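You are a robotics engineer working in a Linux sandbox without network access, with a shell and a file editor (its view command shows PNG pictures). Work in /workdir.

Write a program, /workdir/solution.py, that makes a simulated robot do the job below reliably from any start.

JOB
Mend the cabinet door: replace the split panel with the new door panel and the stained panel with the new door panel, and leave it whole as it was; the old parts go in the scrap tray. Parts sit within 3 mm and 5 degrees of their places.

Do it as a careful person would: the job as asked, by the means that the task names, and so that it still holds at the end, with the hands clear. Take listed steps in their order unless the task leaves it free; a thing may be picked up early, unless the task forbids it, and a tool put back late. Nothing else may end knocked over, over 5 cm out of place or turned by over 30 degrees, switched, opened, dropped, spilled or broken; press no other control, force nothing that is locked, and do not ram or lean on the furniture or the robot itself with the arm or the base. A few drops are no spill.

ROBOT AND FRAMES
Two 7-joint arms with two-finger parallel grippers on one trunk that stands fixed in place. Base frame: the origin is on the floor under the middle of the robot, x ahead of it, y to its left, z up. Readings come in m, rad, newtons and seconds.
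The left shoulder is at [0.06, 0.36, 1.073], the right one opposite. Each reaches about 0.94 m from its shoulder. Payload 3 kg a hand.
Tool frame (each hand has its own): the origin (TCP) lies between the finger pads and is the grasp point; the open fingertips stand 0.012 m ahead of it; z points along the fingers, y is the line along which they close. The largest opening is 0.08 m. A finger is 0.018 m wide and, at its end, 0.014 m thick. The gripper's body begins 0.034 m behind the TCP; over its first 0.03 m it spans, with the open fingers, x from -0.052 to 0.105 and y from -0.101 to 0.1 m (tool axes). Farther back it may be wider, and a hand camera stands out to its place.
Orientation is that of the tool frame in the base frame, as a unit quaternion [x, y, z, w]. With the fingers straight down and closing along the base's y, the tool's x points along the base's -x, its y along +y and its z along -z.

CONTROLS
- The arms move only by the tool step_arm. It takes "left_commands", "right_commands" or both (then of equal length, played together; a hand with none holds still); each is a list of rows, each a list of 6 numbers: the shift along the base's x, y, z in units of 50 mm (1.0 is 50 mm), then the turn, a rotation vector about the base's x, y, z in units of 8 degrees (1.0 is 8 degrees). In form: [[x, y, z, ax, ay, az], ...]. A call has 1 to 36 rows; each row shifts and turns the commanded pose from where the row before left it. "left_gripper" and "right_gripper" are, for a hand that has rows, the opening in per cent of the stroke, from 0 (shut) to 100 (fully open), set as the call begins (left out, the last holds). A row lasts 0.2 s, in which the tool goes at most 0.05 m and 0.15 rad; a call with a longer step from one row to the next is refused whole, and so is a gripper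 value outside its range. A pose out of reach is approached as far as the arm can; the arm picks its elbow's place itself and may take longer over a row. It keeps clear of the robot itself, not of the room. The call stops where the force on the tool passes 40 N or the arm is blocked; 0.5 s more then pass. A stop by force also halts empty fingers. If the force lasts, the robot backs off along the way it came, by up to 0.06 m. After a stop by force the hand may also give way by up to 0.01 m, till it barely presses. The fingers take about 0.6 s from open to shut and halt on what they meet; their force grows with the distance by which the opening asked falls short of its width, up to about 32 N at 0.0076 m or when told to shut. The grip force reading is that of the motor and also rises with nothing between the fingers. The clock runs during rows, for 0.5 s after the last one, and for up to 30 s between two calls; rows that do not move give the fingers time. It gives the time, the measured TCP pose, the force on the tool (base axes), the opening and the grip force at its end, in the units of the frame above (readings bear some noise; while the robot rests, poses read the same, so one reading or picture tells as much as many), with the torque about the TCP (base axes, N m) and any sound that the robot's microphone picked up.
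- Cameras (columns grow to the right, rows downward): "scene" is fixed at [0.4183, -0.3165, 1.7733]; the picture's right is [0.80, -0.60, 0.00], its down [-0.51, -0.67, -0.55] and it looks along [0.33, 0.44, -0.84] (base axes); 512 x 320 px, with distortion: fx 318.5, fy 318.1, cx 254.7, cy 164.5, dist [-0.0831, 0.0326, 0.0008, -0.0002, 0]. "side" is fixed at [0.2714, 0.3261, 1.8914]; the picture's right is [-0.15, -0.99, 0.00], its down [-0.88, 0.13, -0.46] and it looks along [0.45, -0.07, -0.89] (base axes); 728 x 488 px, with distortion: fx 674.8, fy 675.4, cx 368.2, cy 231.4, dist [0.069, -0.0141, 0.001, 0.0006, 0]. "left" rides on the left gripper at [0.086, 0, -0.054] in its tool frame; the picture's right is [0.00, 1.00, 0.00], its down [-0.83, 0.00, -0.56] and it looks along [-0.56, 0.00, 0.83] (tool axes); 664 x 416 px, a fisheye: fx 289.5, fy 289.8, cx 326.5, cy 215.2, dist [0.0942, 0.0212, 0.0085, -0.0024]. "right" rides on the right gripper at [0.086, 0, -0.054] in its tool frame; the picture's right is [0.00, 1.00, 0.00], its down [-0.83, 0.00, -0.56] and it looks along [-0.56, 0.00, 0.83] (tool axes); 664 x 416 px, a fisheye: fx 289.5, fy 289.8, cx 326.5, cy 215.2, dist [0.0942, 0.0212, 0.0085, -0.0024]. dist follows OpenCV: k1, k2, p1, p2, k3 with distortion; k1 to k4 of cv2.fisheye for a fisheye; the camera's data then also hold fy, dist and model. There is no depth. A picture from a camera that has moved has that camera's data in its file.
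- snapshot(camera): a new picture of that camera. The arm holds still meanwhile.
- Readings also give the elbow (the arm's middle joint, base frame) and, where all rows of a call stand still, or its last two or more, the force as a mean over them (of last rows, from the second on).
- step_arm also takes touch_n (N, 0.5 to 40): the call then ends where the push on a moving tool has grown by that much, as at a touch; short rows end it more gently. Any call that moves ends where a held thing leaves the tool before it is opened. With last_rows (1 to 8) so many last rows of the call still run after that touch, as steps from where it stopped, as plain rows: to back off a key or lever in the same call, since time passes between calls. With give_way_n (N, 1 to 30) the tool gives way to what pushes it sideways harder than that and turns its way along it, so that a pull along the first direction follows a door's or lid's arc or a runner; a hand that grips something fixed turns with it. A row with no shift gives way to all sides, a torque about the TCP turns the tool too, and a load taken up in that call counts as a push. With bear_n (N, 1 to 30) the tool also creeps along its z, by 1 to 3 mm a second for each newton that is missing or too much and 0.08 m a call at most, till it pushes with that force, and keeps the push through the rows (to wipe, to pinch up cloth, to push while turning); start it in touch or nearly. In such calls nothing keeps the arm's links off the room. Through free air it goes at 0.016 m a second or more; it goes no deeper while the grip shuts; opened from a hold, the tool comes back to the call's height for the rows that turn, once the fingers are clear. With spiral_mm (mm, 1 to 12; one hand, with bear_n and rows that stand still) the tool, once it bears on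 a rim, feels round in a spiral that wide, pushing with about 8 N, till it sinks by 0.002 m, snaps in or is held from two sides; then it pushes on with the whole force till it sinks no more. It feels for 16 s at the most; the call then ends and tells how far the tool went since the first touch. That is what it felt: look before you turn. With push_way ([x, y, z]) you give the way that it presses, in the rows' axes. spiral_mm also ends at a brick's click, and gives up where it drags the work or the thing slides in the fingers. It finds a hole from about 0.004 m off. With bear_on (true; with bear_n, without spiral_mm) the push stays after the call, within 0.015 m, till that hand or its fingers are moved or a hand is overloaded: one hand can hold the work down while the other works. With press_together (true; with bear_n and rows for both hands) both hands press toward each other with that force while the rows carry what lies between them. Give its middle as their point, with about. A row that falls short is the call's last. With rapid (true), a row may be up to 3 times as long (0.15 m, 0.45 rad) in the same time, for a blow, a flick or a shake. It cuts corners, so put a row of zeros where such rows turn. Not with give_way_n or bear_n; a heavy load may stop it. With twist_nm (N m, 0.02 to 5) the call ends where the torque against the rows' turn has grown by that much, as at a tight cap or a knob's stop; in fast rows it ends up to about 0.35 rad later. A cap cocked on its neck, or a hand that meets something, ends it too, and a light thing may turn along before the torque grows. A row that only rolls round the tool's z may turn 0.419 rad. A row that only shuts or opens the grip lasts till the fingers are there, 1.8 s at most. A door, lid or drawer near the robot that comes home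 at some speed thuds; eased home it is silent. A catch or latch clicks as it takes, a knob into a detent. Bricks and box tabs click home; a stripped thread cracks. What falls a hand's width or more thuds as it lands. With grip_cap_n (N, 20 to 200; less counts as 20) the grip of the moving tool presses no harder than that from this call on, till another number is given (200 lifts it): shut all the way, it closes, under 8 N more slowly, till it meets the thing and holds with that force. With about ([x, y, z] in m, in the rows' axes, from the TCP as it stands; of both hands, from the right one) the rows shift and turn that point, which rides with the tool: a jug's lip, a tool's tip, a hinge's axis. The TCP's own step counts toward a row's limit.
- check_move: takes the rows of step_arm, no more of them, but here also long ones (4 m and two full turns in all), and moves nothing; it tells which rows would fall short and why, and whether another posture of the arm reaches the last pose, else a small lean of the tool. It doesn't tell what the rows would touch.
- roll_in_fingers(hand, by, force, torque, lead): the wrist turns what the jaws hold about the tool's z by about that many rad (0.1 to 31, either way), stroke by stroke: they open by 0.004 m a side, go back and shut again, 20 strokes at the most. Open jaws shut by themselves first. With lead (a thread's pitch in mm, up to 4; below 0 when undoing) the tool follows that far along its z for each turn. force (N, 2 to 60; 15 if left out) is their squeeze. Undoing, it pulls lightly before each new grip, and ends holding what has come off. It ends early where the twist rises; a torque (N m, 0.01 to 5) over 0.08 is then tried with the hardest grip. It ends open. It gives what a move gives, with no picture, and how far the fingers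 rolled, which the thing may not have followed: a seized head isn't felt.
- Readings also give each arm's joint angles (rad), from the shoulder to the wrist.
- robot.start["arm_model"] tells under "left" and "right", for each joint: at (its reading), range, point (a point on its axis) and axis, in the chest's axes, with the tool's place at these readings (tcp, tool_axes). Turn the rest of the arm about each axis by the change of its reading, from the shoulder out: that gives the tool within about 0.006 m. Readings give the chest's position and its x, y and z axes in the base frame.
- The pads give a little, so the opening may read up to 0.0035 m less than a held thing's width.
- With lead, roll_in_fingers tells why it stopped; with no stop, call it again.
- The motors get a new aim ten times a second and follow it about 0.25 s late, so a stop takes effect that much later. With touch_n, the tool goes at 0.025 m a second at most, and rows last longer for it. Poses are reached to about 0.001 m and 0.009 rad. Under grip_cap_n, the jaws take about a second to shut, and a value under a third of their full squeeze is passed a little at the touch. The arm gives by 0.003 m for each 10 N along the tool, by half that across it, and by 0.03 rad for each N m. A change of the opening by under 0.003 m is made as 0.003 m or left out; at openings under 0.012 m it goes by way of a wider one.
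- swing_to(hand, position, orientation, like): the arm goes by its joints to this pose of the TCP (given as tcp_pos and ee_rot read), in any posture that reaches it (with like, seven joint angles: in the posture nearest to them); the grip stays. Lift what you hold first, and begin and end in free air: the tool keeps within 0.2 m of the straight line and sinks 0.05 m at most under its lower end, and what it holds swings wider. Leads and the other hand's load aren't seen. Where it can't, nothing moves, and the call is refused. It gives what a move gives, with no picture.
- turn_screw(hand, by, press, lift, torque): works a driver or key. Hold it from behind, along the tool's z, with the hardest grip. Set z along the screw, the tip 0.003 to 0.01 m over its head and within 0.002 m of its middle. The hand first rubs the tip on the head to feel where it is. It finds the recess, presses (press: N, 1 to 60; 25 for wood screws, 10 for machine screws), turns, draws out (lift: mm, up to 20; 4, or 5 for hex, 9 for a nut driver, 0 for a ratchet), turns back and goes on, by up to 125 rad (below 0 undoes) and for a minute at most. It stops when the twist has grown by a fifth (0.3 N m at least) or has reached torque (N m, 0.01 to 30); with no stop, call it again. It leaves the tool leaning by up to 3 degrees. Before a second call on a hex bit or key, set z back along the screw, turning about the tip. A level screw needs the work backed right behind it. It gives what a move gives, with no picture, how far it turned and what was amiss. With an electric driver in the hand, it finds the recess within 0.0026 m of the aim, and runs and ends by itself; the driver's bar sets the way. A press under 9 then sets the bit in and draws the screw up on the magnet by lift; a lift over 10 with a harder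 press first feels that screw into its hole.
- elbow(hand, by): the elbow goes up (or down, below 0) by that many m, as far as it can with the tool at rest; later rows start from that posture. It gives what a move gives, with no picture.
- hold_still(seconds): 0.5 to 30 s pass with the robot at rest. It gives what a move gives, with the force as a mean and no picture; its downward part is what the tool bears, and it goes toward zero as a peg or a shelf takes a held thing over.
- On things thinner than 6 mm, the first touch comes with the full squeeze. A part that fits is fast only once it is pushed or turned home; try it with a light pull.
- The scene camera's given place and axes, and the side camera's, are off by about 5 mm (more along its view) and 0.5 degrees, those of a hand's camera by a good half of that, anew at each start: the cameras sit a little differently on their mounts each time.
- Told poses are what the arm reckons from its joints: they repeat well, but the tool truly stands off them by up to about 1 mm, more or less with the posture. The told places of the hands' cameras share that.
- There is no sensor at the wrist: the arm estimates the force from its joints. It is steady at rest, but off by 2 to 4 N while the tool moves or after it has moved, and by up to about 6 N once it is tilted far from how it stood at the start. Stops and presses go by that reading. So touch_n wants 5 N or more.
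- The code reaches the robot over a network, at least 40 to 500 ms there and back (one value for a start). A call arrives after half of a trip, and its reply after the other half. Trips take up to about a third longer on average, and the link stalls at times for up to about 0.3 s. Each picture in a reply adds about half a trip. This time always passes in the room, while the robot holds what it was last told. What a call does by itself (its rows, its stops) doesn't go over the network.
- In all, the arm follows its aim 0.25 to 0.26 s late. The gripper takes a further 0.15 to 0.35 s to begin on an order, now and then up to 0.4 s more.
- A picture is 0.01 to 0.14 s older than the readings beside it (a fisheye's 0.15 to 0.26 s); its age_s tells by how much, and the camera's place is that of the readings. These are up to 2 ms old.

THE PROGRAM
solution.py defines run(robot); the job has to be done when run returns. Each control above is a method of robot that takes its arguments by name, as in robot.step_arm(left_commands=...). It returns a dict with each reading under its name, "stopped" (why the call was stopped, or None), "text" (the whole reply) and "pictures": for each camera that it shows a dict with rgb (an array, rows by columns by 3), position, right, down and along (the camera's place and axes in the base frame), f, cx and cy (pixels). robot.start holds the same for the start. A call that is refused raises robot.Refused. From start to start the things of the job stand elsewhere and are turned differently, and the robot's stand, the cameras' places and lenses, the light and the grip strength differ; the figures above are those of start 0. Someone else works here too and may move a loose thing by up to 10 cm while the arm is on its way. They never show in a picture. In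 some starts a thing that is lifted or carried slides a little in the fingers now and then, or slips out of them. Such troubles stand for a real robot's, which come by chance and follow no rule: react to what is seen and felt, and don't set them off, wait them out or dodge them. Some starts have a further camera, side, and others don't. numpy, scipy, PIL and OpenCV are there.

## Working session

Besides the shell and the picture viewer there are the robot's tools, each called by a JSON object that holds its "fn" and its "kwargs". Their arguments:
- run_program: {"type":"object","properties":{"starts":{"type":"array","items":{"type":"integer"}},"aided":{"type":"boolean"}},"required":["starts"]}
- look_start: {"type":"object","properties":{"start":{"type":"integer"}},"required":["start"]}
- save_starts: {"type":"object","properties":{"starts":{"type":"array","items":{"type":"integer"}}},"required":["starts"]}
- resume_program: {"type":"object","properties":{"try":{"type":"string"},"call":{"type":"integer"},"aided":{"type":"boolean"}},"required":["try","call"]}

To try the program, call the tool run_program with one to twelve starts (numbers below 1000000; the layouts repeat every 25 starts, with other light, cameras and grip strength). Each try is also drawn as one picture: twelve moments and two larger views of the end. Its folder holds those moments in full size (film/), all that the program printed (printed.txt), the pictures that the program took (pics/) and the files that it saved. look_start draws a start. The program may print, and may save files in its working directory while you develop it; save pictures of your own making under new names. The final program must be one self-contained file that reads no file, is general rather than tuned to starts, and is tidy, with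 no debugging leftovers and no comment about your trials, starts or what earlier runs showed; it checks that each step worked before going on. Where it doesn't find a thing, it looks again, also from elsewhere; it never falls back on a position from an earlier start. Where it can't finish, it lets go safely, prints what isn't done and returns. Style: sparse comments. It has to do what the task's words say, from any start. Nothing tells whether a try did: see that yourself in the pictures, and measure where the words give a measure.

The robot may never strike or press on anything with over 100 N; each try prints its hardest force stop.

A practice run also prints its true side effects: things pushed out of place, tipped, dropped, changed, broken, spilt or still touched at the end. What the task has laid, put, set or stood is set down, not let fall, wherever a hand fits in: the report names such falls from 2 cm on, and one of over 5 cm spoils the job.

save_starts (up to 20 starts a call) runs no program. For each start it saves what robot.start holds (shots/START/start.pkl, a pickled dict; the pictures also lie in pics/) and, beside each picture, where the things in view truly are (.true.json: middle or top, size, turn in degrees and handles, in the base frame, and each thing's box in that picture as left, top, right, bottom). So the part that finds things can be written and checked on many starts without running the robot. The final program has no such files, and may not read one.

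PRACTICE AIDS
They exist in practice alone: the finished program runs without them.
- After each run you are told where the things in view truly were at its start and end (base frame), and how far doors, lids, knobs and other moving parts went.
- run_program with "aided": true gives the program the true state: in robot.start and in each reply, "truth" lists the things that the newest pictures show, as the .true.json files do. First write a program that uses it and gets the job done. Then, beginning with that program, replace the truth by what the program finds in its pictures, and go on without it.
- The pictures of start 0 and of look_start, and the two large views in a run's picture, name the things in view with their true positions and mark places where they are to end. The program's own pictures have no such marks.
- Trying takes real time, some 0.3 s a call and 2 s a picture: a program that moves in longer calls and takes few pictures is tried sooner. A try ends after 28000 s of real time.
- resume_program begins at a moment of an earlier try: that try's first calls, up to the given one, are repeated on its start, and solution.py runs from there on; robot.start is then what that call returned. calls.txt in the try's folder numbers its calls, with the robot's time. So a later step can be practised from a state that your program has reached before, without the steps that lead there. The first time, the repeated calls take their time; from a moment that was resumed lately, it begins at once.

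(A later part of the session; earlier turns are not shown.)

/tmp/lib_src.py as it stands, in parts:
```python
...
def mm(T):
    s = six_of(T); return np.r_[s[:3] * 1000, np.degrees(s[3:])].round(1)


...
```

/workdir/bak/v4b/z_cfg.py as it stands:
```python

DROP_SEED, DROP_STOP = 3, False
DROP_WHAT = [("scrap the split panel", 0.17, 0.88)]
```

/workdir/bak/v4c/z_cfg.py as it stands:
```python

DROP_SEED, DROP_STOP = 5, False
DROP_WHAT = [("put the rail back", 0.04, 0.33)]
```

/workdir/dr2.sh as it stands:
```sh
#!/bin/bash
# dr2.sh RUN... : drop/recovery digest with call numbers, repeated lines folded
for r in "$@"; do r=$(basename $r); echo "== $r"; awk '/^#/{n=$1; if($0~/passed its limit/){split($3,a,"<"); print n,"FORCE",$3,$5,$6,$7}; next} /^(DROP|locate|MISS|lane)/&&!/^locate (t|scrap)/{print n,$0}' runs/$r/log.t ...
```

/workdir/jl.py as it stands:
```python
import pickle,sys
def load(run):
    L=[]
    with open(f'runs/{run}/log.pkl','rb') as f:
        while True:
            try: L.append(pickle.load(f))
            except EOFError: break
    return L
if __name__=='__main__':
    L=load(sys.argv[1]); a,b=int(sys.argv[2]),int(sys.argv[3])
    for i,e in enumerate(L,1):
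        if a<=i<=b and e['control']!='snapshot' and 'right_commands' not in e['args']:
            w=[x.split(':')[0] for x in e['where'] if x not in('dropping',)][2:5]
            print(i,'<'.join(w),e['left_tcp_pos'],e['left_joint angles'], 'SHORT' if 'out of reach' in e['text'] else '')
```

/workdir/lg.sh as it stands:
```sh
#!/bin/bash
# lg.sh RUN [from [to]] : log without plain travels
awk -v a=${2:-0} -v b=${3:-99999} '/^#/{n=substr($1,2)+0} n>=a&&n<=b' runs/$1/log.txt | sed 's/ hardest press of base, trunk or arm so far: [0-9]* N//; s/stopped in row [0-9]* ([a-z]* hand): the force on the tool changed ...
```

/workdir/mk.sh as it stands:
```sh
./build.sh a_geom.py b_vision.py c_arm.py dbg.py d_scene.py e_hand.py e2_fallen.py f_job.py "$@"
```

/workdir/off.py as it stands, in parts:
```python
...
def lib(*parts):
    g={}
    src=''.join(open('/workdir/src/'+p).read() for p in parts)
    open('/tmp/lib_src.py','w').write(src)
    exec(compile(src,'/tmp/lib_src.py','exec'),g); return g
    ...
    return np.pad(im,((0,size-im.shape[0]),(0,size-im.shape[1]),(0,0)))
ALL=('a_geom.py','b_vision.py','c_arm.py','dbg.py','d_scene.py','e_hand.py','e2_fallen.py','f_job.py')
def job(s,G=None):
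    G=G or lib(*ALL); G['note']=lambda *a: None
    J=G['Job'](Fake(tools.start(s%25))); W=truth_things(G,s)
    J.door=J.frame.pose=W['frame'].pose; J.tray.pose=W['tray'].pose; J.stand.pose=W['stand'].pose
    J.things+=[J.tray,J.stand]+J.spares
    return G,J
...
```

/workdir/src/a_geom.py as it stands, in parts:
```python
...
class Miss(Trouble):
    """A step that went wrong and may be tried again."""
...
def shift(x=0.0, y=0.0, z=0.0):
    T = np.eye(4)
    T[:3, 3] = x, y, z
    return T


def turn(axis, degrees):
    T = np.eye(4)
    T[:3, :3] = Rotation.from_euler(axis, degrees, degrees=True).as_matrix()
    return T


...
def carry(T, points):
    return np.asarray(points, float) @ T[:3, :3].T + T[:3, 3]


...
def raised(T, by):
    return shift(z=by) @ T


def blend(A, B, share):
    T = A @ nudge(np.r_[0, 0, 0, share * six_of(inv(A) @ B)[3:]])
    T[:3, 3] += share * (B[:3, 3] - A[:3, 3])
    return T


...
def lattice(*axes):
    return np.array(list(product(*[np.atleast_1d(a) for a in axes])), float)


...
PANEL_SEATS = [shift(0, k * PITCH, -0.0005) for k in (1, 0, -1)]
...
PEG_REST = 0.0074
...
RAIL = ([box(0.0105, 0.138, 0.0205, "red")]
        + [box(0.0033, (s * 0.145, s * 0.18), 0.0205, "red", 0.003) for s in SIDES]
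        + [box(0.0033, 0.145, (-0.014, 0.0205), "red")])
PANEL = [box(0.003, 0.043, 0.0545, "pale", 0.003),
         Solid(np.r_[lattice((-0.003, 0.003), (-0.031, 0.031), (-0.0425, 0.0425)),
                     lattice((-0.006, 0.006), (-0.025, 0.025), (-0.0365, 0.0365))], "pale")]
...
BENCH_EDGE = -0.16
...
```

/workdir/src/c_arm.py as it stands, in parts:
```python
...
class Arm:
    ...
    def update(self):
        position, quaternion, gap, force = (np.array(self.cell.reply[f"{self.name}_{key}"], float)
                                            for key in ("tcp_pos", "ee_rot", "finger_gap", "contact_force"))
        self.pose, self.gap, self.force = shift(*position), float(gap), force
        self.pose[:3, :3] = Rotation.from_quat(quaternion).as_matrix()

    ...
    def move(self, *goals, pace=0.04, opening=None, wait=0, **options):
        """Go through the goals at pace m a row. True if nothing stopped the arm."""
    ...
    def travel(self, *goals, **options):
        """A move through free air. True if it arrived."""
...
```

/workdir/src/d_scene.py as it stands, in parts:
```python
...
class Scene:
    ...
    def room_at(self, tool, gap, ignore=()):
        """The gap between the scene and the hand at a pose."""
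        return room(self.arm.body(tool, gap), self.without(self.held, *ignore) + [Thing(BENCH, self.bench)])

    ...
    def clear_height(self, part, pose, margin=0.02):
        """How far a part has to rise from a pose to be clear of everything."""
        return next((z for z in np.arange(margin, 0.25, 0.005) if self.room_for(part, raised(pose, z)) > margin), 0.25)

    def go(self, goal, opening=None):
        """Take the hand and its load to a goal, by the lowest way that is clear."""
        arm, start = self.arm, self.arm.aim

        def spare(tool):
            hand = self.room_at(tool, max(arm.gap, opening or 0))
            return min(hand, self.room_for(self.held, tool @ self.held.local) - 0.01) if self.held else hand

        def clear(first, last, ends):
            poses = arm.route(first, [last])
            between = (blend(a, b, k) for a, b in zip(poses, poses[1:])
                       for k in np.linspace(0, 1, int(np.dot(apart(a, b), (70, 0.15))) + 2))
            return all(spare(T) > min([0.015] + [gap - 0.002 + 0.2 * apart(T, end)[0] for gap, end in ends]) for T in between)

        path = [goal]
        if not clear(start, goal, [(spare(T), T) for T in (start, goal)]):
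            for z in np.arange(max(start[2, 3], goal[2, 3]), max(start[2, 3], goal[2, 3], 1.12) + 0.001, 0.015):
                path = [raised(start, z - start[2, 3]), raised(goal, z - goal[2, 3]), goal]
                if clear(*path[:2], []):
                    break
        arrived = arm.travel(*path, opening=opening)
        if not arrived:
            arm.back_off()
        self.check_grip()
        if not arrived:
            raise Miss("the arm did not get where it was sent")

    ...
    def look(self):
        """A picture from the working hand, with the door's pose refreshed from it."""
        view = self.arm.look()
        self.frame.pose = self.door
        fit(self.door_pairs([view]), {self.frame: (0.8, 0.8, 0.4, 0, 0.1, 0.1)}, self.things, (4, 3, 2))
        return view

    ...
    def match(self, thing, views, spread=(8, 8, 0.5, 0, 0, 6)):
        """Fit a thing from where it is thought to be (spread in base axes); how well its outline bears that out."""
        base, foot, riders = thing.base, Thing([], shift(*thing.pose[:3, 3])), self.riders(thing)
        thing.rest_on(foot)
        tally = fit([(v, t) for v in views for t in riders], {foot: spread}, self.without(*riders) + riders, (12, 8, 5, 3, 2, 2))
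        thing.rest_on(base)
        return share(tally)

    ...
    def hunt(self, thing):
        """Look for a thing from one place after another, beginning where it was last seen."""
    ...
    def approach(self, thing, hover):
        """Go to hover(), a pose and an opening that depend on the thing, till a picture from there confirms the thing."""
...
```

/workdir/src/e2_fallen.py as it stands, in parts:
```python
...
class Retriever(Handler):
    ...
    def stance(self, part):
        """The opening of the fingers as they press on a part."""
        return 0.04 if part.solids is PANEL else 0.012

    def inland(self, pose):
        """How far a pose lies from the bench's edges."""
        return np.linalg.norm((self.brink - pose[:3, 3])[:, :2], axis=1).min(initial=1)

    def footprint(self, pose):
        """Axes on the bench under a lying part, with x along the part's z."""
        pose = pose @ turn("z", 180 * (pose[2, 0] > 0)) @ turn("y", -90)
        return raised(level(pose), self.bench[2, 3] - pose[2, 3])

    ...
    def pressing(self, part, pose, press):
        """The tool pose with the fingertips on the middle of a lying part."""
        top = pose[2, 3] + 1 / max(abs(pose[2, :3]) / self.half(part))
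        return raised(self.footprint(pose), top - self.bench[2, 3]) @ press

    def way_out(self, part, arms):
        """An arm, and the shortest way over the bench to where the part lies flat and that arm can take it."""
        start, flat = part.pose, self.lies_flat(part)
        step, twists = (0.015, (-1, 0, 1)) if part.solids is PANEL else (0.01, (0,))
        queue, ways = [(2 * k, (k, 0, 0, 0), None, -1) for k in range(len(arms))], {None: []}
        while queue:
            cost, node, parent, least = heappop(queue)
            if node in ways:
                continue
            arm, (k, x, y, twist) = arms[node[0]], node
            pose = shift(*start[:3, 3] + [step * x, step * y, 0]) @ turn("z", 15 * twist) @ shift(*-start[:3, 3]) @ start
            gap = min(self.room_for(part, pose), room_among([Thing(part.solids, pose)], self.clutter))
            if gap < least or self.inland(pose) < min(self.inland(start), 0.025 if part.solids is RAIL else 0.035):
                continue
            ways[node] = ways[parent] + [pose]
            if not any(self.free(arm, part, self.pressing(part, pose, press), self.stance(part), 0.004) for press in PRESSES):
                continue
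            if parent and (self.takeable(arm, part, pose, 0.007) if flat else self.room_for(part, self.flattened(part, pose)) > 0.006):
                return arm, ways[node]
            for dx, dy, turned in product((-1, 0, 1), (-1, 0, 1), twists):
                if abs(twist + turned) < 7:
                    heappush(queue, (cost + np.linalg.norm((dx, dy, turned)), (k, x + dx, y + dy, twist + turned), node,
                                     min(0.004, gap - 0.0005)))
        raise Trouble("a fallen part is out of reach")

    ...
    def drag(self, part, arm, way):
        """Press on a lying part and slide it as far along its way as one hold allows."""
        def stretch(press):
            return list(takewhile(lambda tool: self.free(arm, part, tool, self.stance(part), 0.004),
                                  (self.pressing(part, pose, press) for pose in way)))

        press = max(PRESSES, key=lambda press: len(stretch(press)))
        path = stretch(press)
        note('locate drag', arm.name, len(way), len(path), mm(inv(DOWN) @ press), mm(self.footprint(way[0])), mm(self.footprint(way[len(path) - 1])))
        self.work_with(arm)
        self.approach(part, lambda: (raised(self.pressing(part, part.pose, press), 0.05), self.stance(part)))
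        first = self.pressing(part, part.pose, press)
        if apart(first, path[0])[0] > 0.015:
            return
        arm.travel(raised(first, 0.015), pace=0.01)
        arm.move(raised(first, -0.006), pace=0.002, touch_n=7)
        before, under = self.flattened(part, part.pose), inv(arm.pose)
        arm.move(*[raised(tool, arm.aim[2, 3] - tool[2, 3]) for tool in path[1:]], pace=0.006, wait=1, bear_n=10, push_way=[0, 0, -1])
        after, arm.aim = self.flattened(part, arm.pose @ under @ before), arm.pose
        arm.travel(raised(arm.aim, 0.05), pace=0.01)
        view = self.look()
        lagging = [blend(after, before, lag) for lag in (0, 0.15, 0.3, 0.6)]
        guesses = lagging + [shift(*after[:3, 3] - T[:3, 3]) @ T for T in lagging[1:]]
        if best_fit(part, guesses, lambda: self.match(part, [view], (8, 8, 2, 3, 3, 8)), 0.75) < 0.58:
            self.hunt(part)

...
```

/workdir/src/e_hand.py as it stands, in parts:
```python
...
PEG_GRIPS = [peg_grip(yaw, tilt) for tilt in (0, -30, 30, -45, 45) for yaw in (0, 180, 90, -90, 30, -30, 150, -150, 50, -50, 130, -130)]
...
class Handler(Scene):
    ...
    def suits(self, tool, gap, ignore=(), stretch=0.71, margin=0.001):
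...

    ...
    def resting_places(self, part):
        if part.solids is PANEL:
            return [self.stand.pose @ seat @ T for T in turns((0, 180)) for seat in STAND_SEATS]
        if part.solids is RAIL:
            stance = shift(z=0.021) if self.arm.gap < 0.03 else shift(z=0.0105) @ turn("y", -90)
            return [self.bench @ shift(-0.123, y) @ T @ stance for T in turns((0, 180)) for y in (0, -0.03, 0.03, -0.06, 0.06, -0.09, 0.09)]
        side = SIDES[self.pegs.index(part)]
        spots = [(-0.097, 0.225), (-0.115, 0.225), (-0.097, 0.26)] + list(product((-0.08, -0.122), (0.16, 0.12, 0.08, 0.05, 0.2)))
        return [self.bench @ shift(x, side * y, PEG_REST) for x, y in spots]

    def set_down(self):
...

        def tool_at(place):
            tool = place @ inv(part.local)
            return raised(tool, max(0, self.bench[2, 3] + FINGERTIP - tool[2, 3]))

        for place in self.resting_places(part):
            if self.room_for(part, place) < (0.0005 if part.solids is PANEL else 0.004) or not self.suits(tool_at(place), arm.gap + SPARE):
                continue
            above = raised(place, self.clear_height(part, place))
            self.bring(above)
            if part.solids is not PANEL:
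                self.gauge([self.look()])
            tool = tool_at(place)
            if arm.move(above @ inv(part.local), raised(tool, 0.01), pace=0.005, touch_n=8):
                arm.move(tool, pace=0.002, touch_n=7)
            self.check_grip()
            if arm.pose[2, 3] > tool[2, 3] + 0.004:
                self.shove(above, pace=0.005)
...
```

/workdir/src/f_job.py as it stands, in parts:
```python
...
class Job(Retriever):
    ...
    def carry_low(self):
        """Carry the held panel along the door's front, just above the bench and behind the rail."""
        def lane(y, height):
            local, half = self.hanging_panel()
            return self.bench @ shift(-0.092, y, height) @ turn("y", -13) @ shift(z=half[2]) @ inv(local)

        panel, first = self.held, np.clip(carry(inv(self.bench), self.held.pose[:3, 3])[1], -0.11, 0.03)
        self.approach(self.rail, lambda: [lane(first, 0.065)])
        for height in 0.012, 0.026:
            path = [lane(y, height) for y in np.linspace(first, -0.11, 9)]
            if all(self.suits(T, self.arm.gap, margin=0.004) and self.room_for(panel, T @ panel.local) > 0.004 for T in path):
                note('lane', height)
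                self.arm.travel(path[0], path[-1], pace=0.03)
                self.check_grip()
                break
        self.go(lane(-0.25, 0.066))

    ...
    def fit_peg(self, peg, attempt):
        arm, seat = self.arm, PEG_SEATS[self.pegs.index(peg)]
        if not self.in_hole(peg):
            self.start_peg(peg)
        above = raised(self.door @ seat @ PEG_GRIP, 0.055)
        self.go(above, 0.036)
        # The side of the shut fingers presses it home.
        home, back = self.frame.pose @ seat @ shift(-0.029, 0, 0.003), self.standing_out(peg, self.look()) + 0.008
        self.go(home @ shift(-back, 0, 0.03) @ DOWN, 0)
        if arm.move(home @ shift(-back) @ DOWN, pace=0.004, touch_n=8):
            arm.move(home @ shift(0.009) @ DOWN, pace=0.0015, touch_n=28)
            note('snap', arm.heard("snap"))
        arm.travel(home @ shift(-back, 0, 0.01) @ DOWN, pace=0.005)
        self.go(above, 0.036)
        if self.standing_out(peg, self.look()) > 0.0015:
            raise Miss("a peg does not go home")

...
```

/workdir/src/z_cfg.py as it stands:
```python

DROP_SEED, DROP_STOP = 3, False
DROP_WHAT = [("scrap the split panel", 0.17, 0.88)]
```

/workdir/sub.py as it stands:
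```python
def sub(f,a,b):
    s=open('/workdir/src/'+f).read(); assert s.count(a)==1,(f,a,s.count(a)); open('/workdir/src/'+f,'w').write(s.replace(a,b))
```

{"fn": "run_program", "kwargs": {"starts": [8,10,12,13,14,15], "aided": true}}

```text
start 8: the program ran to its end; ended at 614 s after 237 calls; force stops 0; side effects: none; picture: runs/058_start8/film.png
truly, at the start (base frame, m): door rail middle [0.71, 0.24, 0.911], turned -90.0 degrees; door panel middle [0.792, 0.558, 0.802], turned -111.0 degrees; door panel middle [0.848, 0.536, 0.802], turned -111.0 degrees; door panel middle [0.71, 0.139, 0.841], turned -90.0 degrees; walnut peg middle [0.7, 0.399, 0.911], turned -90.0 degrees; walnut peg middle [0.7, 0.081, 0.911], turned -90.0 degrees; split panel middle [0.71, 0.341, 0.841], turned -90.0 degrees; stained panel middle [0.71, 0.24, 0.841], turned -90.0 degrees; scrap tray inside top [0.732, -0.105, 0.746], turned -77.0 degrees; panelled door frame middle [0.71, 0.24, 0.842], turned -90.0 degrees
truly, at the end (base frame, m): door rail middle [0.71, 0.239, 0.911], turned -90.0 degrees; door panel middle [0.71, 0.341, 0.841], turned -90.0 degrees; door panel middle [0.71, 0.24, 0.841], turned -90.0 degrees; door panel middle [0.71, 0.138, 0.841], turned -90.0 degrees; walnut peg middle [0.7, 0.399, 0.911], turned -90.0 degrees; walnut peg middle [0.7, 0.081, 0.911], turned -90.0 degrees; split panel middle [0.75, -0.054, 0.752], turned 103.0 degrees; stained panel middle [0.762, -0.108, 0.758], turned -78.0 degrees; scrap tray inside top [0.732, -0.105, 0.746], turned -77.0 degrees; panelled door frame middle [0.71, 0.24, 0.842], turned -90.0 degrees

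start 10: the program ran to its end; ended at 785 s after 308 calls; force stops 2, the hardest at 40 N; side effects: none; picture: runs/058_start10/film.png
truly, at the start (base frame, m): door rail middle [0.71, 0.24, 0.911], turned -90.0 degrees; door panel middle [0.705, 0.525, 0.802], turned -112.0 degrees; door panel middle [0.761, 0.502, 0.802], turned -112.0 degrees; door panel middle [0.71, 0.139, 0.841], turned -90.0 degrees; walnut peg middle [0.7, 0.399, 0.911], turned -90.0 degrees; walnut peg middle [0.7, 0.081, 0.911], turned -90.0 degrees; split panel middle [0.71, 0.341, 0.841], turned -90.0 degrees; stained panel middle [0.71, 0.24, 0.841], turned -90.0 degrees; scrap tray inside top [0.711, -0.131, 0.746], turned -93.0 degrees; panelled door frame middle [0.71, 0.24, 0.842], turned -90.0 degrees
truly, at the end (base frame, m): door rail middle [0.71, 0.24, 0.911], turned -90.0 degrees; door panel middle [0.71, 0.34, 0.841], turned -90.0 degrees; door panel middle [0.71, 0.24, 0.841], turned -90.0 degrees; door panel middle [0.71, 0.139, 0.841], turned -90.0 degrees; walnut peg middle [0.592, 0.462, 0.747], turned -119.0 degrees; walnut peg middle [0.7, 0.081, 0.911], turned -90.0 degrees; split panel middle [0.612, 0.39, 0.749], turned -177.0 degrees; stained panel middle [0.725, -0.084, 0.752], turned -93.0 degrees; scrap tray inside top [0.711, -0.131, 0.746], turned -93.0 degrees; panelled door frame middle [0.71, 0.24, 0.842], turned -90.0 degrees; panel stand middle [0.732, 0.514, 0.764], turned -112.0 degrees
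Stopped because a part lies where the fingers cannot take it. Not done: scrap the split panel, put the first peg back.

start 12: the program ran to its end; ended at 676 s after 296 calls; force stops 1, the hardest at 40 N; side effects: none; picture: runs/058_start12/film.png
truly, at the start (base frame, m): door rail middle [0.71, 0.29, 0.911], turned -90.0 degrees; door panel middle [0.71, 0.595, 0.802], turned -112.0 degrees; door panel middle [0.766, 0.573, 0.802], turned -112.0 degrees; door panel middle [0.71, 0.189, 0.841], turned -90.0 degrees; walnut peg middle [0.7, 0.449, 0.911], turned -90.0 degrees; walnut peg middle [0.7, 0.131, 0.911], turned -90.0 degrees; split panel middle [0.71, 0.391, 0.841], turned -90.0 degrees; stained panel middle [0.71, 0.29, 0.841], turned -90.0 degrees; scrap tray inside top [0.739, -0.066, 0.746], turned -80.0 degrees; panelled door frame middle [0.71, 0.29, 0.842], turned -90.0 degrees
truly, at the end (base frame, m): door rail middle [0.71, 0.289, 0.911], turned -90.0 degrees; door panel middle [0.71, 0.39, 0.841], turned -90.0 degrees; door panel middle [0.71, 0.289, 0.841], turned -90.0 degrees; door panel middle [0.71, 0.188, 0.841], turned -90.0 degrees; walnut peg middle [0.7, 0.448, 0.911], turned -90.0 degrees; walnut peg middle [0.7, 0.13, 0.911], turned -90.0 degrees; split panel middle [0.782, -0.089, 0.756], turned -173.0 degrees; stained panel middle [0.754, -0.014, 0.752], turned -79.0 degrees; scrap tray inside top [0.739, -0.066, 0.746], turned -80.0 degrees; scrap tray middle [0.739, -0.066, 0.757], turned -80.0 degrees; leaflet middle [1.043, -0.005, 0.873], turned -106.0 degrees; panelled door frame middle [0.71, 0.289, 0.842], turned -90.0 degrees

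start 13: the program ran to its end; ended at 541 s after 234 calls; force stops 0; side effects: none; picture: runs/058_start13/film.png
truly, at the start (base frame, m): door rail middle [0.71, 0.29, 0.911], turned -90.0 degrees; door panel middle [0.658, 0.568, 0.802], turned -88.0 degrees; door panel middle [0.718, 0.571, 0.802], turned -88.0 degrees; door panel middle [0.71, 0.189, 0.841], turned -90.0 degrees; walnut peg middle [0.7, 0.449, 0.911], turned -90.0 degrees; walnut peg middle [0.7, 0.131, 0.911], turned -90.0 degrees; split panel middle [0.71, 0.391, 0.841], turned -90.0 degrees; stained panel middle [0.71, 0.29, 0.841], turned -90.0 degrees; scrap tray inside top [0.666, -0.094, 0.746], turned -91.0 degrees; scrap tray middle [0.666, -0.094, 0.757], turned -91.0 degrees; panelled door frame middle [0.71, 0.29, 0.842], turned -90.0 degrees; leaflet middle [0.973, 0.035, 0.873], turned -78.0 degrees
truly, at the end (base frame, m): 
Stopped because a fallen part is out of reach. Not done: scrap the split panel.

start 14: the program ran to its end; ended at 1147 s after 504 calls; force stops 2, the hardest at 40 N; side effects: door split was dropped, not set down; picture: runs/058_start14/film.png
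truly, at the start (base frame, m): door rail middle [0.71, 0.29, 0.911], turned -90.0 degrees; door panel middle [0.678, 0.647, 0.802], turned -114.0 degrees; door panel middle [0.733, 0.623, 0.802], turned -114.0 degrees; door panel middle [0.71, 0.189, 0.841], turned -90.0 degrees; walnut peg middle [0.7, 0.449, 0.911], turned -90.0 degrees; walnut peg middle [0.7, 0.131, 0.911], turned -90.0 degrees; split panel middle [0.71, 0.391, 0.841], turned -90.0 degrees; stained panel middle [0.71, 0.29, 0.841], turned -90.0 degrees; scrap tray inside top [0.682, -0.075, 0.746], turned -99.0 degrees; scrap tray middle [0.682, -0.075, 0.757], turned -99.0 degrees
truly, at the end (base frame, m): door rail middle [0.71, 0.289, 0.911], turned -90.0 degrees; door panel middle [0.71, 0.39, 0.841], turned -90.0 degrees; door panel middle [0.709, 0.289, 0.841], turned -90.0 degrees; door panel middle [0.71, 0.188, 0.841], turned -90.0 degrees; walnut peg middle [0.7, 0.448, 0.911], turned -90.0 degrees; walnut peg middle [0.612, 0.068, 0.747], turned -91.0 degrees; split panel middle [0.571, 0.477, 0.746], turned 132.0 degrees; stained panel middle [0.705, -0.029, 0.752], turned -98.0 degrees; scrap tray inside top [0.682, -0.075, 0.746], turned -99.0 degrees; scrap tray middle [0.682, -0.075, 0.757], turned -99.0 degrees; panelled door frame middle [0.71, 0.289, 0.842], turned -90.0 degrees
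Stopped because a peg had to be taken anew. Not done: scrap the split panel, put the second peg back.

start 15: the program ran to its end; ended at 582 s after 255 calls; force stops 0; side effects: none; picture: runs/058_start15/film.png
truly, at the start (base frame, m): door rail middle [0.71, 0.29, 0.911], turned -90.0 degrees; door panel middle [0.701, 0.554, 0.802], turned -80.0 degrees; door panel middle [0.76, 0.564, 0.802], turned -80.0 degrees; door panel middle [0.71, 0.189, 0.841], turned -90.0 degrees; walnut peg middle [0.7, 0.449, 0.911], turned -90.0 degrees; walnut peg middle [0.7, 0.131, 0.911], turned -90.0 degrees; split panel middle [0.71, 0.391, 0.841], turned -90.0 degrees; stained panel middle [0.71, 0.29, 0.841], turned -90.0 degrees; scrap tray inside top [0.76, -0.095, 0.746], turned -98.0 degrees; panelled door frame middle [0.71, 0.29, 0.842], turned -90.0 degrees
truly, at the end (base frame, m): door rail middle [0.71, 0.289, 0.911], turned -90.0 degrees; door panel middle [0.709, 0.391, 0.841], turned -90.0 degrees; door panel middle [0.71, 0.291, 0.841], turned -90.0 degrees; door panel middle [0.71, 0.189, 0.841], turned -90.0 degrees; walnut peg middle [0.7, 0.449, 0.911], turned -90.0 degrees; walnut peg middle [0.7, 0.131, 0.911], turned -89.0 degrees; split panel middle [0.812, 0.057, 0.763], turned 126.0 degrees; stained panel middle [0.789, -0.05, 0.752], turned -99.0 degrees; scrap tray inside top [0.76, -0.094, 0.746], turned -98.0 degrees; panelled door frame middle [0.71, 0.29, 0.842], turned -90.0 degrees; scrap tray middle [0.76, -0.094, 0.757], turned -98.0 degrees; leaflet middle [1.026, 0.041, 0.873], turned -83.0 degrees
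Stopped because a fallen part is out of reach. Not done: scrap the split panel.
```

```bash
cd /workdir; N=26 ./dr2.sh runs/058_*
```

```text
== 058_start10
#51 FORCE move<travel<go [0.5866, 0.2398, 0.7773]
#52 MISS lift_rail the arm did not get where it was sent
   (+1 alike)
#76 DROP scrap the split panel [0.5995, 0.2896, 0.8831] 0.0
#77 MISS scrap a part slipped out of the fingers
#82 locate pale 3 0 [630 398 763 -82 47 44.5]
#82 MISS waits a fallen panel has to wait till the rail is off the bench
#115 lane 0.012
#176 MISS fit_peg the fingers missed the part
#179 locate brown 1 0.76 [607 463 746 0 0 -48.9]
#192 MISS fit_peg a peg had to be taken anew
   (+1 alike)
#214 MISS fit_peg the fingers missed the part
   (+4 alike)
#242 MISS waits the fingers missed the part
#264 MISS fit_peg a peg does not go home
#280 locate pale 3 0.94 [626 389 763 83 42 -48.3]
#280 locate drag left 3 3 [ -0 0 -10 -0 0 -60 ] [626 389 739 -0 -0 -94 ] [596 389 739 -0 -0 -94 ]
#287 locate drag left 5 5 [ -0 0 -10 -0 -0 -100 ] [622 391 739 -0 -0 -91.2] [ 607 391 739 -0 -0 -151
#295 locate pale 3 0.87 [620 391 747 -71 63 62.5]
#297 FORCE move<travel<go [0.6237, 0.3907, 0.8808]
#298 MISS scrap the arm did not get where it was sent
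#298 locate drag left 2 2 [ -0 0 -10 0 0 120 ] [620 391 739 0 0 88.9] [605 391 739 0 0 88.9]
#306 MISS waits a fallen part is out of reach
#306 MISS fit_peg a part lies where the fingers cannot take it
   (+7 alike)
== 058_start12
#70 DROP scrap the split panel [0.5994, 0.3393, 0.8976] 0.0
#71 MISS scrap a part slipped out of the fingers
#76 locate pale 3 0.94 [630 436 764 80 43 -46.7]
#76 MISS waits a fallen panel has to wait till the rail is off the bench
#108 lane 0.012
#168 FORCE move<grip<grasp [0.6003, 0.5131, 0.7564]
#169 MISS fit_peg the fingers missed the part
#183 MISS fit_peg a peg had to be taken anew
#191 MISS fit_peg the fingers missed the part
#245 locate pale 3 0.92 [624 438 763 -77 50 36.8]
#245 locate drag left 3 3 [ -0 0 -10 -0 -0 -100 ] [624 438 739 -0 -0 -99.8] [594 438 739 -0 -0 -99.8
#253 locate drag left 7 7 [ -0 0 -10 0 0 120 ] [611 436 739 0 0 91.9] [596 526 739 0 0 16.9]
#261 locate drag left 2 2 [ -0 0 -10 0 0 0 ] [ 593 523 739 -0 -0 -154.5] [ 593 538 739 -0 -0 -169.5]
#273 locate scoop left [571 535 754 -24 177 -5.1]
== 058_start13
#69 lane 0.012
#74 DROP scrap the split panel [0.5984, 0.0761, 0.9006] 0.0
#75 MISS scrap a part slipped out of the fingers
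#80 locate pale 3 0.85 [636 205 764 86 33 -52.6]
#80 MISS waits a fallen panel has to wait till the rail is off the bench
#217 locate pale 3 0.89 [635 204 764 88 34 -49.9]
#217 locate drag left 4 4 [ -0 0 -10 -0 -0 -100 ] [ 635 204 739 -0 -0 -101.2] [ 590 204 739 -0 -0 -1
#225 locate drag left 2 2 [ -0 0 -10 0 0 120 ] [613 199 739 0 0 93.8] [598 199 739 0 0 93.8]
#232 MISS waits a fallen part is out of reach
== 058_start14
#70 DROP scrap the split panel [0.5988, 0.3379, 0.9663] 0.0
#71 MISS scrap a part slipped out of the fingers
#76 locate pale 3 0.94 [628 210 784 -69 67 72.1]
#76 MISS waits a fallen panel has to wait till the rail is off the bench
#195 MISS fit_peg a peg had to be taken anew
   (+7 alike)
#286 MISS waits a peg had to be taken anew
#294 locate pale 3 0.86 [619 206 747 -73 61 66 ]
#294 locate drag left 5 4 [ -0 0 -10 0 0 120 ] [619 206 739 0 0 92.4] [619 206 739 0 0 137.4]
#302 locate drag left 4 4 [ -0 0 -10 0 0 120 ] [618 209 739 0 0 96 ] [618 224 739 0 0 141 ]
#308 FORCE move<drag<retrieve [0.62, 0.2141, 0.7701]
#309 locate drag left 2 2 [ -0 0 -10 0 0 120 ] [623 220 739 0 0 90.7] [608 220 739 0 0 90.7]
#317 locate drag left 10 10 [ -0 0 -10 0 0 120 ] [616 219 739 0 0 90.7] [586 144 739 0 0 0.7]
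#325 locate pale 3 0 [614 219 747 72 64 -62.4]
#327 FORCE move<travel<go [0.6246, 0.2174, 0.8735]
#328 MISS scrap the arm did not get where it was sent
#328 locate drag left 6 6 [ -0 0 -10 0 0 120 ] [614 219 739 0 0 90.8] [584 219 739 0 0 15.8]
#337 locate pale 3 0.91 [614 219 747 -73 63 64.2]
#351 locate pale 3 0 [610 215 744 -69 70 68 ]
#351 locate drag left 22 22 [ -0 0 -10 -0 0 -60 ] [610 215 739 -0 -0 -91.3] [ 595 530 739 -0 -0 -166
#366 locate pale 3 0.97 [570 478 745 -34 85 30.9]
#374 MISS scrap the arm did not get where it was sent
   (+6 alike)
#398 MISS waits the arm did not get where it was sent
#411 MISS fit_peg a peg had to be taken anew
   (+7 alike)
== 058_start15
#69 lane 0.012
#73 DROP scrap the split panel [0.5991, 0.2814, 0.8312] 0.0101
#78 MISS scrap the panel does not come down in the tray
   (+1 alike)
#106 locate pale 3 0.97 [814 33 769 -50 97 17.4]
#106 MISS scrap an old panel is not in the tray
#106 MISS waits a fallen panel has to wait till the rail is off the bench
#138 lane 0.012
#215 locate brown 1 0 [587 -27 747 0 0 -13.6]
#237 MISS fit_peg a peg does not go home
#253 locate pale 3 0.95 [ 811 57 762 91 18 -111.4]
#253 MISS waits a fallen part is out of reach
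== 058_start8
#68 lane 0.012
#73 DROP scrap the split panel [0.5994, 0.0265, 0.903] 0.0
#74 MISS scrap a part slipped out of the fingers
#80 locate pale 3 0.91 [605 95 777 16 116 -9.8]
#82 locate hook [577 102 791 126 93 22.8]
#89 lane 0.012
   (+1 alike)
```

```bash
cd /workdir && awk '/^#/{n=substr($1,2)+0} n>=46&&n<=62' runs/058_start10/log.txt | sed 's/ hardest press of base, trunk or arm so far: [0-9]* N//; s/  */ /g' | cut -c1-250; echo; ./lg.sh 058_start15 205 250 | cut -c1-150
```

```text
#47 99s move:610<travel:621<grasp:1103 l [0.7102, 0.2401, 0.9457] F [-1.5, 0.0, 4.1] g 0.0432
#48 102s move:610<grasp:1104<pick:1119 l [0.7105, 0.2403, 0.9057] F [0.1, -0.5, 3.3] g 0.0432
#49 104s move:610<grip:655<grasp:1105 l [0.7105, 0.2402, 0.9059] F [0.0, -0.6, 3.3] g 0.0211
#50 107s move:610<shove:1125<pick:1120 l [0.7105, 0.2404, 0.9713] F [-1.6, 0.0, 0.5] g 0.0208
#51 111s move:610<travel:621<go:789 l [0.5866, 0.2398, 0.7773] F [0.0, 2.2, 1.7] g 0.0208 stopped in row 14 (left hand): the force on the tool passed its limit at 40 N (the readings are from after the
#52 112s move:610<back_off:644<go:791 l [0.5868, 0.2393, 0.8075] F [0.4, -1.9, 0.3] g 0.0208
MISS lift_rail the arm did not get where it was sent
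#53 115s move:610<travel:621<go:789 l [0.5874, 0.2403, 0.7772] F [-1.4, 1.2, 6.1] g 0.0208
#54 116s move:610<travel:621<go:789 l [0.5878, 0.2403, 0.7772] F [-0.4, 1.1, 7.6] g 0.0208
#55 118s move:610<travel:621<go:789 l [0.5879, 0.2403, 0.7772] F [-2.8, 2.1, 13.0] g 0.0208
#56 119s move:610<back_off:644<go:791 l [0.5864, 0.2409, 0.8026] F [-0.1, -0.1, 1.0] g 0.0208
MISS lift_rail the arm did not get where it was sent
#57 122s move:610<travel:621<go:789 l [0.5874, 0.2407, 0.7766] F [-1.2, 2.0, 11.3] g 0.0208
gauge 0.88 [ 0.3 -0.2 -20.8 0.1 0.2 -0.1]
#59 125s move:610<set_down:1167<lift_rail:1519 l [0.5856, 0.2409, 0.7826] F [-1.0, 1.0, 1.1] g 0.0208
#60 127s move:610<set_down:1168<lift_rail:1519 l [0.5855, 0.2405, 0.7766] F [-1.1, 0.7, 6.3] g 0.0208 stopped in row 5 (left hand): the force on the tool changed by as much as was asked; the commanded pose now li
#61 129s move:610<grip:655<let_go:1138 l [0.5854, 0.2405, 0.7766] F [-0.4, 0.9, 5.6] g 0.0429
#62 131s move:610<travel:621<let_go:1139 l [0.5858, 0.2407, 0.8362] F [0.1, 0.3, 4.4] g 0.0429
match set 0.9 [-1.7 -1. 0.1 0. 0. 0. ]

peg out 0.74 -2.4
#208 488s move<fit_peg l [0.6604, 0.4486, 0.9133] F [-0.8, 2.1, 0.9] g 0.0
#209 491s move<fit_peg l [0.6734, 0.4486, 0.9133] F [-22.7, -0.6, 4.4] g 0.0 heard snap
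snap True
#210 493s move<travel<fit_peg l [0.6604, 0.4487, 0.9235] F [-0.7, 1.3, -2.7] g 0.0
peg out 0.81 0.6
match brown 0.0 0.0 0.0
locate brown 1 0.8 [587.1 -27.1 747.1 0. 0. -13.6]
match brown 0.86 0.8 0.8
grip [-12.5 0. 6.1 0. 0. 90. ] 0.0148
#219 509s move<travel<grasp l [0.5745, -0.0238, 0.7929] F [-2.7, 1.7, 0.1] g 0.0363
#220 512s move<grasp<pick l [0.5745, -0.0234, 0.7536] F [0.0, 1.9, 0.8] g 0.0363
#221 513s move<grip<grasp l [0.5748, -0.0236, 0.7531] F [-1.7, 2.1, 0.1] g 0.0137
#222 515s move<shove<pick l [0.5754, -0.0242, 0.7729] F [-0.1, 1.6, -1.1] g 0.0137
gauge 0.73 [ 0.5 0.2 -0.2 0. -0.1 0.1]
#225 521s move<travel<start_peg l [0.6606, 0.1302, 0.9169] F [-1.5, 1.1, 1.1] g 0.0137
#226 527s move<shove<start_peg l [0.6761, 0.1307, 0.917] F [-9.0, 2.0, 3.1] g 0.0137
peg depth -9.5
#227 529s move<shove<start_peg l [0.6836, 0.1304, 0.9165] F [-1.9, 1.5, 0.3] g 0.0137 TOUCH
snap False
#228 530s move<shove<start_peg l [0.6828, 0.1307, 0.9164] F [-0.6, 0.4, -0.1] g 0.0137
#229 532s move<grip<let_go l [0.6827, 0.1308, 0.9165] F [-2.7, 1.0, 0.4] g 0.0355
#230 534s move<travel<let_go l [0.6827, 0.1306, 0.9766] F [-0.1, 2.2, -1.5] g 0.0355
peg out 0.8 -4.7
#234 540s move<fit_peg l [0.6575, 0.1309, 0.9126] F [-0.4, 0.5, 1.1] g 0.0
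#235 543s move<fit_peg l [0.6687, 0.1306, 0.9129] F [-5.1, 1.6, 1.7] g 0.0 TOUCH
snap False
#236 545s move<travel<fit_peg l [0.6576, 0.1305, 0.9236] F [0.1, 1.9, 0.4] g 0.0
peg out 0.65 -4.0
MISS fit_peg a peg does not go home
peg out 0.65 -4.0
#242 552s move<fit_peg l [0.6585, 0.131, 0.914] F [0.6, 1.2, 1.0] g 0.0
#243 556s move<fit_peg l [0.6698, 0.1305, 0.9133] F [0.0, 1.2, 0.1] g 0.0 heard snap TOUCH
snap True
#244 558s move<travel<fit_peg l [0.6577, 0.1315, 0.9244] F [-0.5, 1.9, -0.8] g 0.0
peg out 0.74 -0.2
marks [0. 0. 0.]
```

```bash
cd /workdir && awk '/^#/{n=substr($1,2)+0} n>=293&&n<=299' runs/058_start10/log.txt | sed 's/  */ /g' | cut -c1-330; python3 jl.py 058_start10 290 300; python3 - <<'E'
from jl import load
import numpy as np
from scipy.spatial.transform import Rotation as R
L=load('058_start10')
for i in (294,296,297):
    e=L[i-1]; print(i,e['control'],R.from_quat(e['left_ee_rot']).as_matrix().round(2).tolist(),e['left_elbow'],e['left_finger_gap'])
r=np.array(L[296]['args']['left_commands']); print(len(r),(r.sum(0)*[50,50,50,8,8,8]).round()); print((np.cumsum(r,0)*[50,50,50,8,8,8]).round()[::2])
E
```

```text
#293 715s move:610<travel:621<go:789 l [0.6299, 0.2912, 1.0392] F [0.5, 0.5, 1.6] g 0.0799
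#295 722s move:610<travel:621<go:789 l [0.6604, 0.4401, 1.0392] F [0.2, 0.7, 0.6] g 0.0799
locate pale 3 0.87 [620.7 391.4 747.4 -71.9 63. 62.5]
#297 736s move:610<travel:621<go:789 l [0.6237, 0.3907, 0.8808] F [-0.5, 1.1, 2.6] g 0.04 stopped in row 22 (left hand): the force on the tool passed its limit at 40 N (the readings are from after the
#298 738s move:610<back_off:644<go:791 l [0.6232, 0.3911, 0.9112] F [-1.1, 1.5, 1.4] g 0.04
MISS scrap the arm did not get where it was sent
locate drag left 2 2 [ -0. 0. -10.5 0. 0. 120. ] [620.7 391.4 739. 0. 0. 88.9] [605.7 391.4 739. 0. 0. 88.9]
#299 748s move:610<travel:621<go:789 l [0.6191, 0.3907, 0.814] F [-0.5, 0.9, 2.7] g 0.04
291 go<hunt<approach [0.6106, 0.3913, 1.0395] [0.89, 0.075, -0.962, 2.1, 0.073, 1.002, -0.105] 
293 go<hunt<approach [0.6299, 0.2912, 1.0392] [1.072, 0.192, -0.995, 2.016, 0.19, 1.026, 1.208] 
295 go<hunt<approach [0.6604, 0.4401, 1.0392] [0.517, 0.258, -0.7, 1.888, 0.187, 1.063, -1.658] 
297 go<approach<drag [0.6237, 0.3907, 0.8808] [0.419, 0.361, -0.469, 2.18, 0.278, 0.634, -3.238] 
298 go<approach<drag [0.6232, 0.3911, 0.9112] [0.429, 0.3, -0.489, 2.168, 0.222, 0.71, -3.199] 
299 go<approach<drag [0.6191, 0.3907, 0.814] [0.642, 0.599, -0.668, 2.145, 0.675, 0.602, -1.058] 
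300 go<approach<drag [0.6208, 0.392, 0.814] [0.641, 0.606, -0.674, 2.131, 0.661, 0.621, -1.047] 
294 snapshot [[-0.34, -0.94, 0.0], [-0.94, 0.34, -0.0], [0.0, -0.0, -1.0]] [0.1711, 0.301, 1.3751] 0.0799
296 snapshot [[-0.17, 0.99, -0.0], [0.99, 0.17, 0.0], [0.0, -0.0, -1.0]] [0.209, 0.336, 1.3629] 0.0799
297 step_arm [[0.99, 0.15, 0.02], [0.15, -0.99, -0.0], [0.02, 0.01, -1.0]] [0.2401, 0.3209, 1.342] 0.04
24 [ -40.  -49. -225.   -0.   -0.  -91.]
[[   0.    0.    0.    0.    0.    0.]
 [  -4.   -5.    0.   -0.   -0.  -10.]
 [ -11.  -13.    0.   -0.   -0.  -24.]
 [ -17.  -21.    0.   -0.   -0.  -38.]
 [ -23.  -29.    0.   -0.   -0.  -53.]
 [ -29.  -36.    0.   -0.   -0.  -67.]
 [ -35.  -44.    0.   -0.   -0.  -81.]
 [ -40.  -49.    0.   -0.   -0.  -91.]
 [ -40.  -49.  -46.   -0.   -0.  -91.]
 [ -40.  -49. -113.   -0.   -0.  -91.]
 [ -40.  -49. -179.   -0.   -0.  -91.]
 [ -40.  -49. -225.   -0.   -0.  -91.]]
```

```bash
cd /workdir && python3 - <<'E'
from sub import sub
sub('d_scene.py','''                if clear(*path[:2], []):
                    break
''','''                if clear(*path[:2], []):
                    break
            if any(self.room_at(blend(path[1], goal, k), opening or arm.gap) < -0.002 for k in np.linspace(0, 1, 12)):
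                raise Miss("the hand has no clear way down")
''')
sub('e2_fallen.py','''        self.approach(part, lambda: (raised(self.pressing(part, part.pose, press), 0.05), self.stance(part)))
        first = self.pressing(part, part.pose, press)
''','''        self.go(raised(path[0], 0.05), self.stance(part))
        if self.match(part, [self.look()]) < 0.45:
            return self.hunt(part)
        first = self.pressing(part, part.pose, press)
''')
sub('e2_fallen.py','''                    heappush(queue, (cost + np.linalg.norm((dx, dy, turned)), (k, x + dx, y + dy, twist + turned), node,
                                     min(0.004, gap - 0.0005)))''','''                    length = np.linalg.norm((dx, dy, turned)) + (gap < 0.002) * (5 + 20 * abs(turned))
                    heappush(queue, (cost + length, (k, x + dx, y + dy, twist + turned), node, min(0.004, gap - 0.0005)))''')
sub('e_hand.py','''            above = raised(place, self.clear_height(part, place))
''','''            above = raised(place, max(self.clear_height(part, place), 0.035))
''')
sub('e_hand.py','''        return [self.bench @ shift(x, side * y, PEG_REST) for x, y in spots]''','''        places = [self.bench @ shift(x, side * y, PEG_REST) for x, y in spots]
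        return sorted(places, key=lambda place: not self.suits(place @ PEG_GRIPS[0][0], 0.037, margin=0.004))''')
sub('f_job.py','''                self.arm.travel(path[0], path[-1], pace=0.03)
''','''                if self.arm.move(path[0], pace=0.005, touch_n=8):
                    self.arm.travel(path[-1], pace=0.03)
''')
E
sed -n '/def carry_low/,/def scrap_plan/p' src/f_job.py; ./lg.sh 058_start12 162 200 | cut -c1-140; ./lg.sh 058_start10 255 266 | cut -c1-140
```

```text
    def carry_low(self):
        """Carry the held panel along the door's front, just above the bench and behind the rail."""
        def lane(y, height):
            local, half = self.hanging_panel()
            return self.bench @ shift(-0.092, y, height) @ turn("y", -13) @ shift(z=half[2]) @ inv(local)

        panel, first = self.held, np.clip(carry(inv(self.bench), self.held.pose[:3, 3])[1], -0.11, 0.03)
        self.approach(self.rail, lambda: [lane(first, 0.065)])
        for height in 0.012, 0.026:
            path = [lane(y, height) for y in np.linspace(first, -0.11, 9)]
            if all(self.suits(T, self.arm.gap, margin=0.004) and self.room_for(panel, T @ panel.local) > 0.004 for T in path):
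                note('lane', height)
                if self.arm.move(path[0], pace=0.005, touch_n=8):
                    self.arm.travel(path[-1], pace=0.03)
                self.check_grip()
                break
        self.go(lane(-0.25, 0.066))

    def scrap_plan(self):
match brown 0.83 0.8 0.9
grip [ -9. 0. 8.8 -27.2 -15.7 58.6] 0.023
#165 395s move<travel<grasp l [0.5834, 0.5226, 0.7895] F [0.0, 0.0, 0.8] g 0.0451
#166 397s move<grasp<pick l [0.6009, 0.5124, 0.7563] F [-0.2, 1.0, 0.9] g 0.0451
#167 399s move<grip<grasp l [0.6006, 0.5129, 0.7567] F [-1.2, 3.0, 3.2] g 0.0133
#168 400s move<grip<grasp l [0.6003, 0.5131, 0.7564] F [0.4, 0.9, 1.7] g 0.0455 stopped in row 1 (left hand) the force on the tool passed it
#169 402s move<travel<grasp l [0.5732, 0.5297, 0.8111] F [1.1, 0.6, -0.6] g 0.0283
MISS fit_peg the fingers missed the part
match brown 0.82 5.2 28.7
match brown 0.84 0.5 0.3
grip [-12.5 0. 8.8 -23.5 -23.5 87.8] 0.0148
#174 407s move<travel<grasp l [0.5824, 0.5232, 0.7896] F [1.5, 1.9, 2.0] g 0.0364
#175 409s move<grasp<pick l [0.6005, 0.5138, 0.7561] F [-0.9, 0.5, 2.8] g 0.0364
#176 411s move<grip<grasp l [0.6005, 0.514, 0.7565] F [0.1, 0.8, 4.1] g 0.0133
#177 413s move<shove<pick l [0.6018, 0.5137, 0.8012] F [1.6, 1.0, -0.4] g 0.0133
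gauge 0.69 [ 0.4 0.5 -3.8 -0. 11.8 -0.3]
#180 418s move<set_down<start_peg l [0.5811, 0.5146, 0.7669] F [0.0, 1.1, 0.1] g 0.0133
#181 420s move<set_down<start_peg l [0.5815, 0.5144, 0.7566] F [0.5, 3.1, 1.6] g 0.0133
#182 422s move<grip<let_go l [0.5815, 0.5144, 0.7566] F [0.3, 3.2, 0.3] g 0.0353
#183 424s move<travel<let_go l [0.541, 0.5147, 0.8016] F [2.2, 1.5, 1.6] g 0.0353
match set 0.79 [ 0.3 -0.3 -0.2 0. 0. 0.7]
MISS fit_peg a peg had to be taken anew
match brown 0.85 1.3 0.7
grip [-9. 0. 6.1 0. 0. 60. ] 0.023
#187 429s move<travel<grasp l [0.5876, 0.5156, 0.7928] F [0.0, 1.0, 0.2] g 0.0455
#188 432s move<grasp<pick l [0.5884, 0.5156, 0.753] F [-1.9, -0.6, 0.3] g 0.0455
#189 434s move<grip<grasp l [0.5884, 0.5157, 0.7529] F [-1.8, -0.6, 0.4] g 0.0133
#190 435s move<grip<grasp l [0.5884, 0.5157, 0.7529] F [-1.9, -0.5, 0.2] g 0.0455
#191 437s move<travel<grasp l [0.5883, 0.5153, 0.8175] F [0.3, 2.3, 0.3] g 0.0455
MISS fit_peg the fingers missed the part
match brown 0.78 3.4 28.2
match brown 0.86 0.2 1.8
grip [-12.5 0. 6.1 0. 0. 90. ] 0.0148
#196 442s move<travel<grasp l [0.5834, 0.5193, 0.7929] F [-0.4, 1.0, 1.6] g 0.0364
#197 444s move<grasp<pick l [0.5833, 0.5194, 0.7527] F [-2.2, 1.4, 2.0] g 0.0364
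#198 446s move<grip<grasp l [0.5834, 0.5196, 0.7527] F [-0.8, 1.6, 2.2] g 0.0133
#199 448s move<shove<pick l [0.5831, 0.5195, 0.7876] F [-2.7, 2.3, 1.1] g 0.0133
gauge 0.63 [ 1.4 0.5 -1. -0. -0.8 0.4]
#255 615s move<grip<let_go l [0.6834, 0.0812, 0.9171] F [0.1, -0.4, 2.7] g 0.0356
#256 617s move<travel<let_go l [0.6849, 0.0807, 0.9774] F [-0.6, 0.5, 2.5] g 0.0356
peg out 0.76 -4.2
#260 624s move<fit_peg l [0.6587, 0.0811, 0.9122] F [-1.4, 0.0, 2.0] g 0.0
#261 628s move<fit_peg l [0.6689, 0.08, 0.9116] F [-5.9, -0.3, 2.1] g 0.0 TOUCH
snap False
#262 629s move<travel<fit_peg l [0.6595, 0.0822, 0.9239] F [-1.1, -0.4, 2.1] g 0.0
#263 631s move<travel<fit_peg l [0.6573, 0.0811, 0.9232] F [-1.3, -0.4, 0.8] g 0.0
peg out 0.62 -3.7
MISS fit_peg a peg does not go home
peg out 0.59 -3.7
```

```bash
cd /workdir && python3 - <<'E'
from sub import sub
sub('e2_fallen.py','''        step, twists = (0.015, (-1, 0, 1)) if part.solids is PANEL else (0.01, (0,))
''','''        twists = (-1, 0, 1) if part.solids is PANEL else (0,)
''')
sub('e2_fallen.py','''[step * x, step * y, 0]''','''[0.01 * x, 0.015 * y, 0]''')
sub('e2_fallen.py','''min(self.inland(start), 0.025 if part.solids is RAIL else 0.035)''','''min(self.inland(start), 0.025)''')
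sub('f_job.py','''pace=0.0015, touch_n=28)''','''pace=0.0015, touch_n=33 if attempt else 28)''')
E
cat > /tmp/wo.py <<'E'
import sys,time; sys.path.insert(0,'/workdir')
from off import *
import pickle
G=lib(*ALL); globals().update({k:v for k,v in G.items() if not k.startswith('__')}); G['note']=lambda *a:None
for s,x,y,h,z,tilt in ((13,.613,.199,93.8,.746,0),(10,.612,.39,93,.746,0),(14,.619,.206,92,.747,0),(13,.635,.204,80,.764,30)):
    G,J=job(s,G)
    for i,q in zip((0,1),J.spares): q.base=J.frame; q.local=PANEL_SEATS[i]
    J.panels[1].base=J.tray; J.panels[1].local=shift(0,0,.012)@turn('y',90)
    p=J.panels[0]; p.base=None; p.pose=shift(x,y,z)@turn('y',-tilt)@turn('z',h)@turn('y',90)
    J.brink=carry(J.bench,lattice(BENCH_EDGE,np.arange(-.8,.8,.015),0))
    t=time.time()
    try:
        arm,way=J.way_out(p,[J.cell.left,J.cell.right]); print(s,arm.name,[tuple(mm(J.footprint(T))[[0,1,5]].round().astype(int).tolist()) for T in way],'%.1fs'%(time.time()-t))
    except Trouble as e: print(s,e,'%.1fs'%(time.time()-t))
E
python3 /tmp/wo.py
```

```text
13 left [(613, 199, 94), (603, 199, 94), (593, 184, 109), (583, 184, 124), (583, 184, 139), (583, 184, 154)] 6.5s
10 left [(612, 390, 93), (602, 390, 93), (592, 390, 108), (582, 390, 123), (582, 390, 138), (582, 390, 153)] 3.9s
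14 left [(619, 206, 92), (609, 206, 92), (599, 206, 77), (589, 206, 62), (579, 206, 47), (579, 206, 32), (579, 206, 17)] 11.5s
13 left [(635, 204, 80), (625, 204, 80), (615, 204, 80), (605, 204, 80), (595, 204, 80)] 2.3s
```

```bash
cd /workdir && ./mk.sh z_cfg.py z_drop.py; cp -r src bak/v4d
```

```text
(no output)
```

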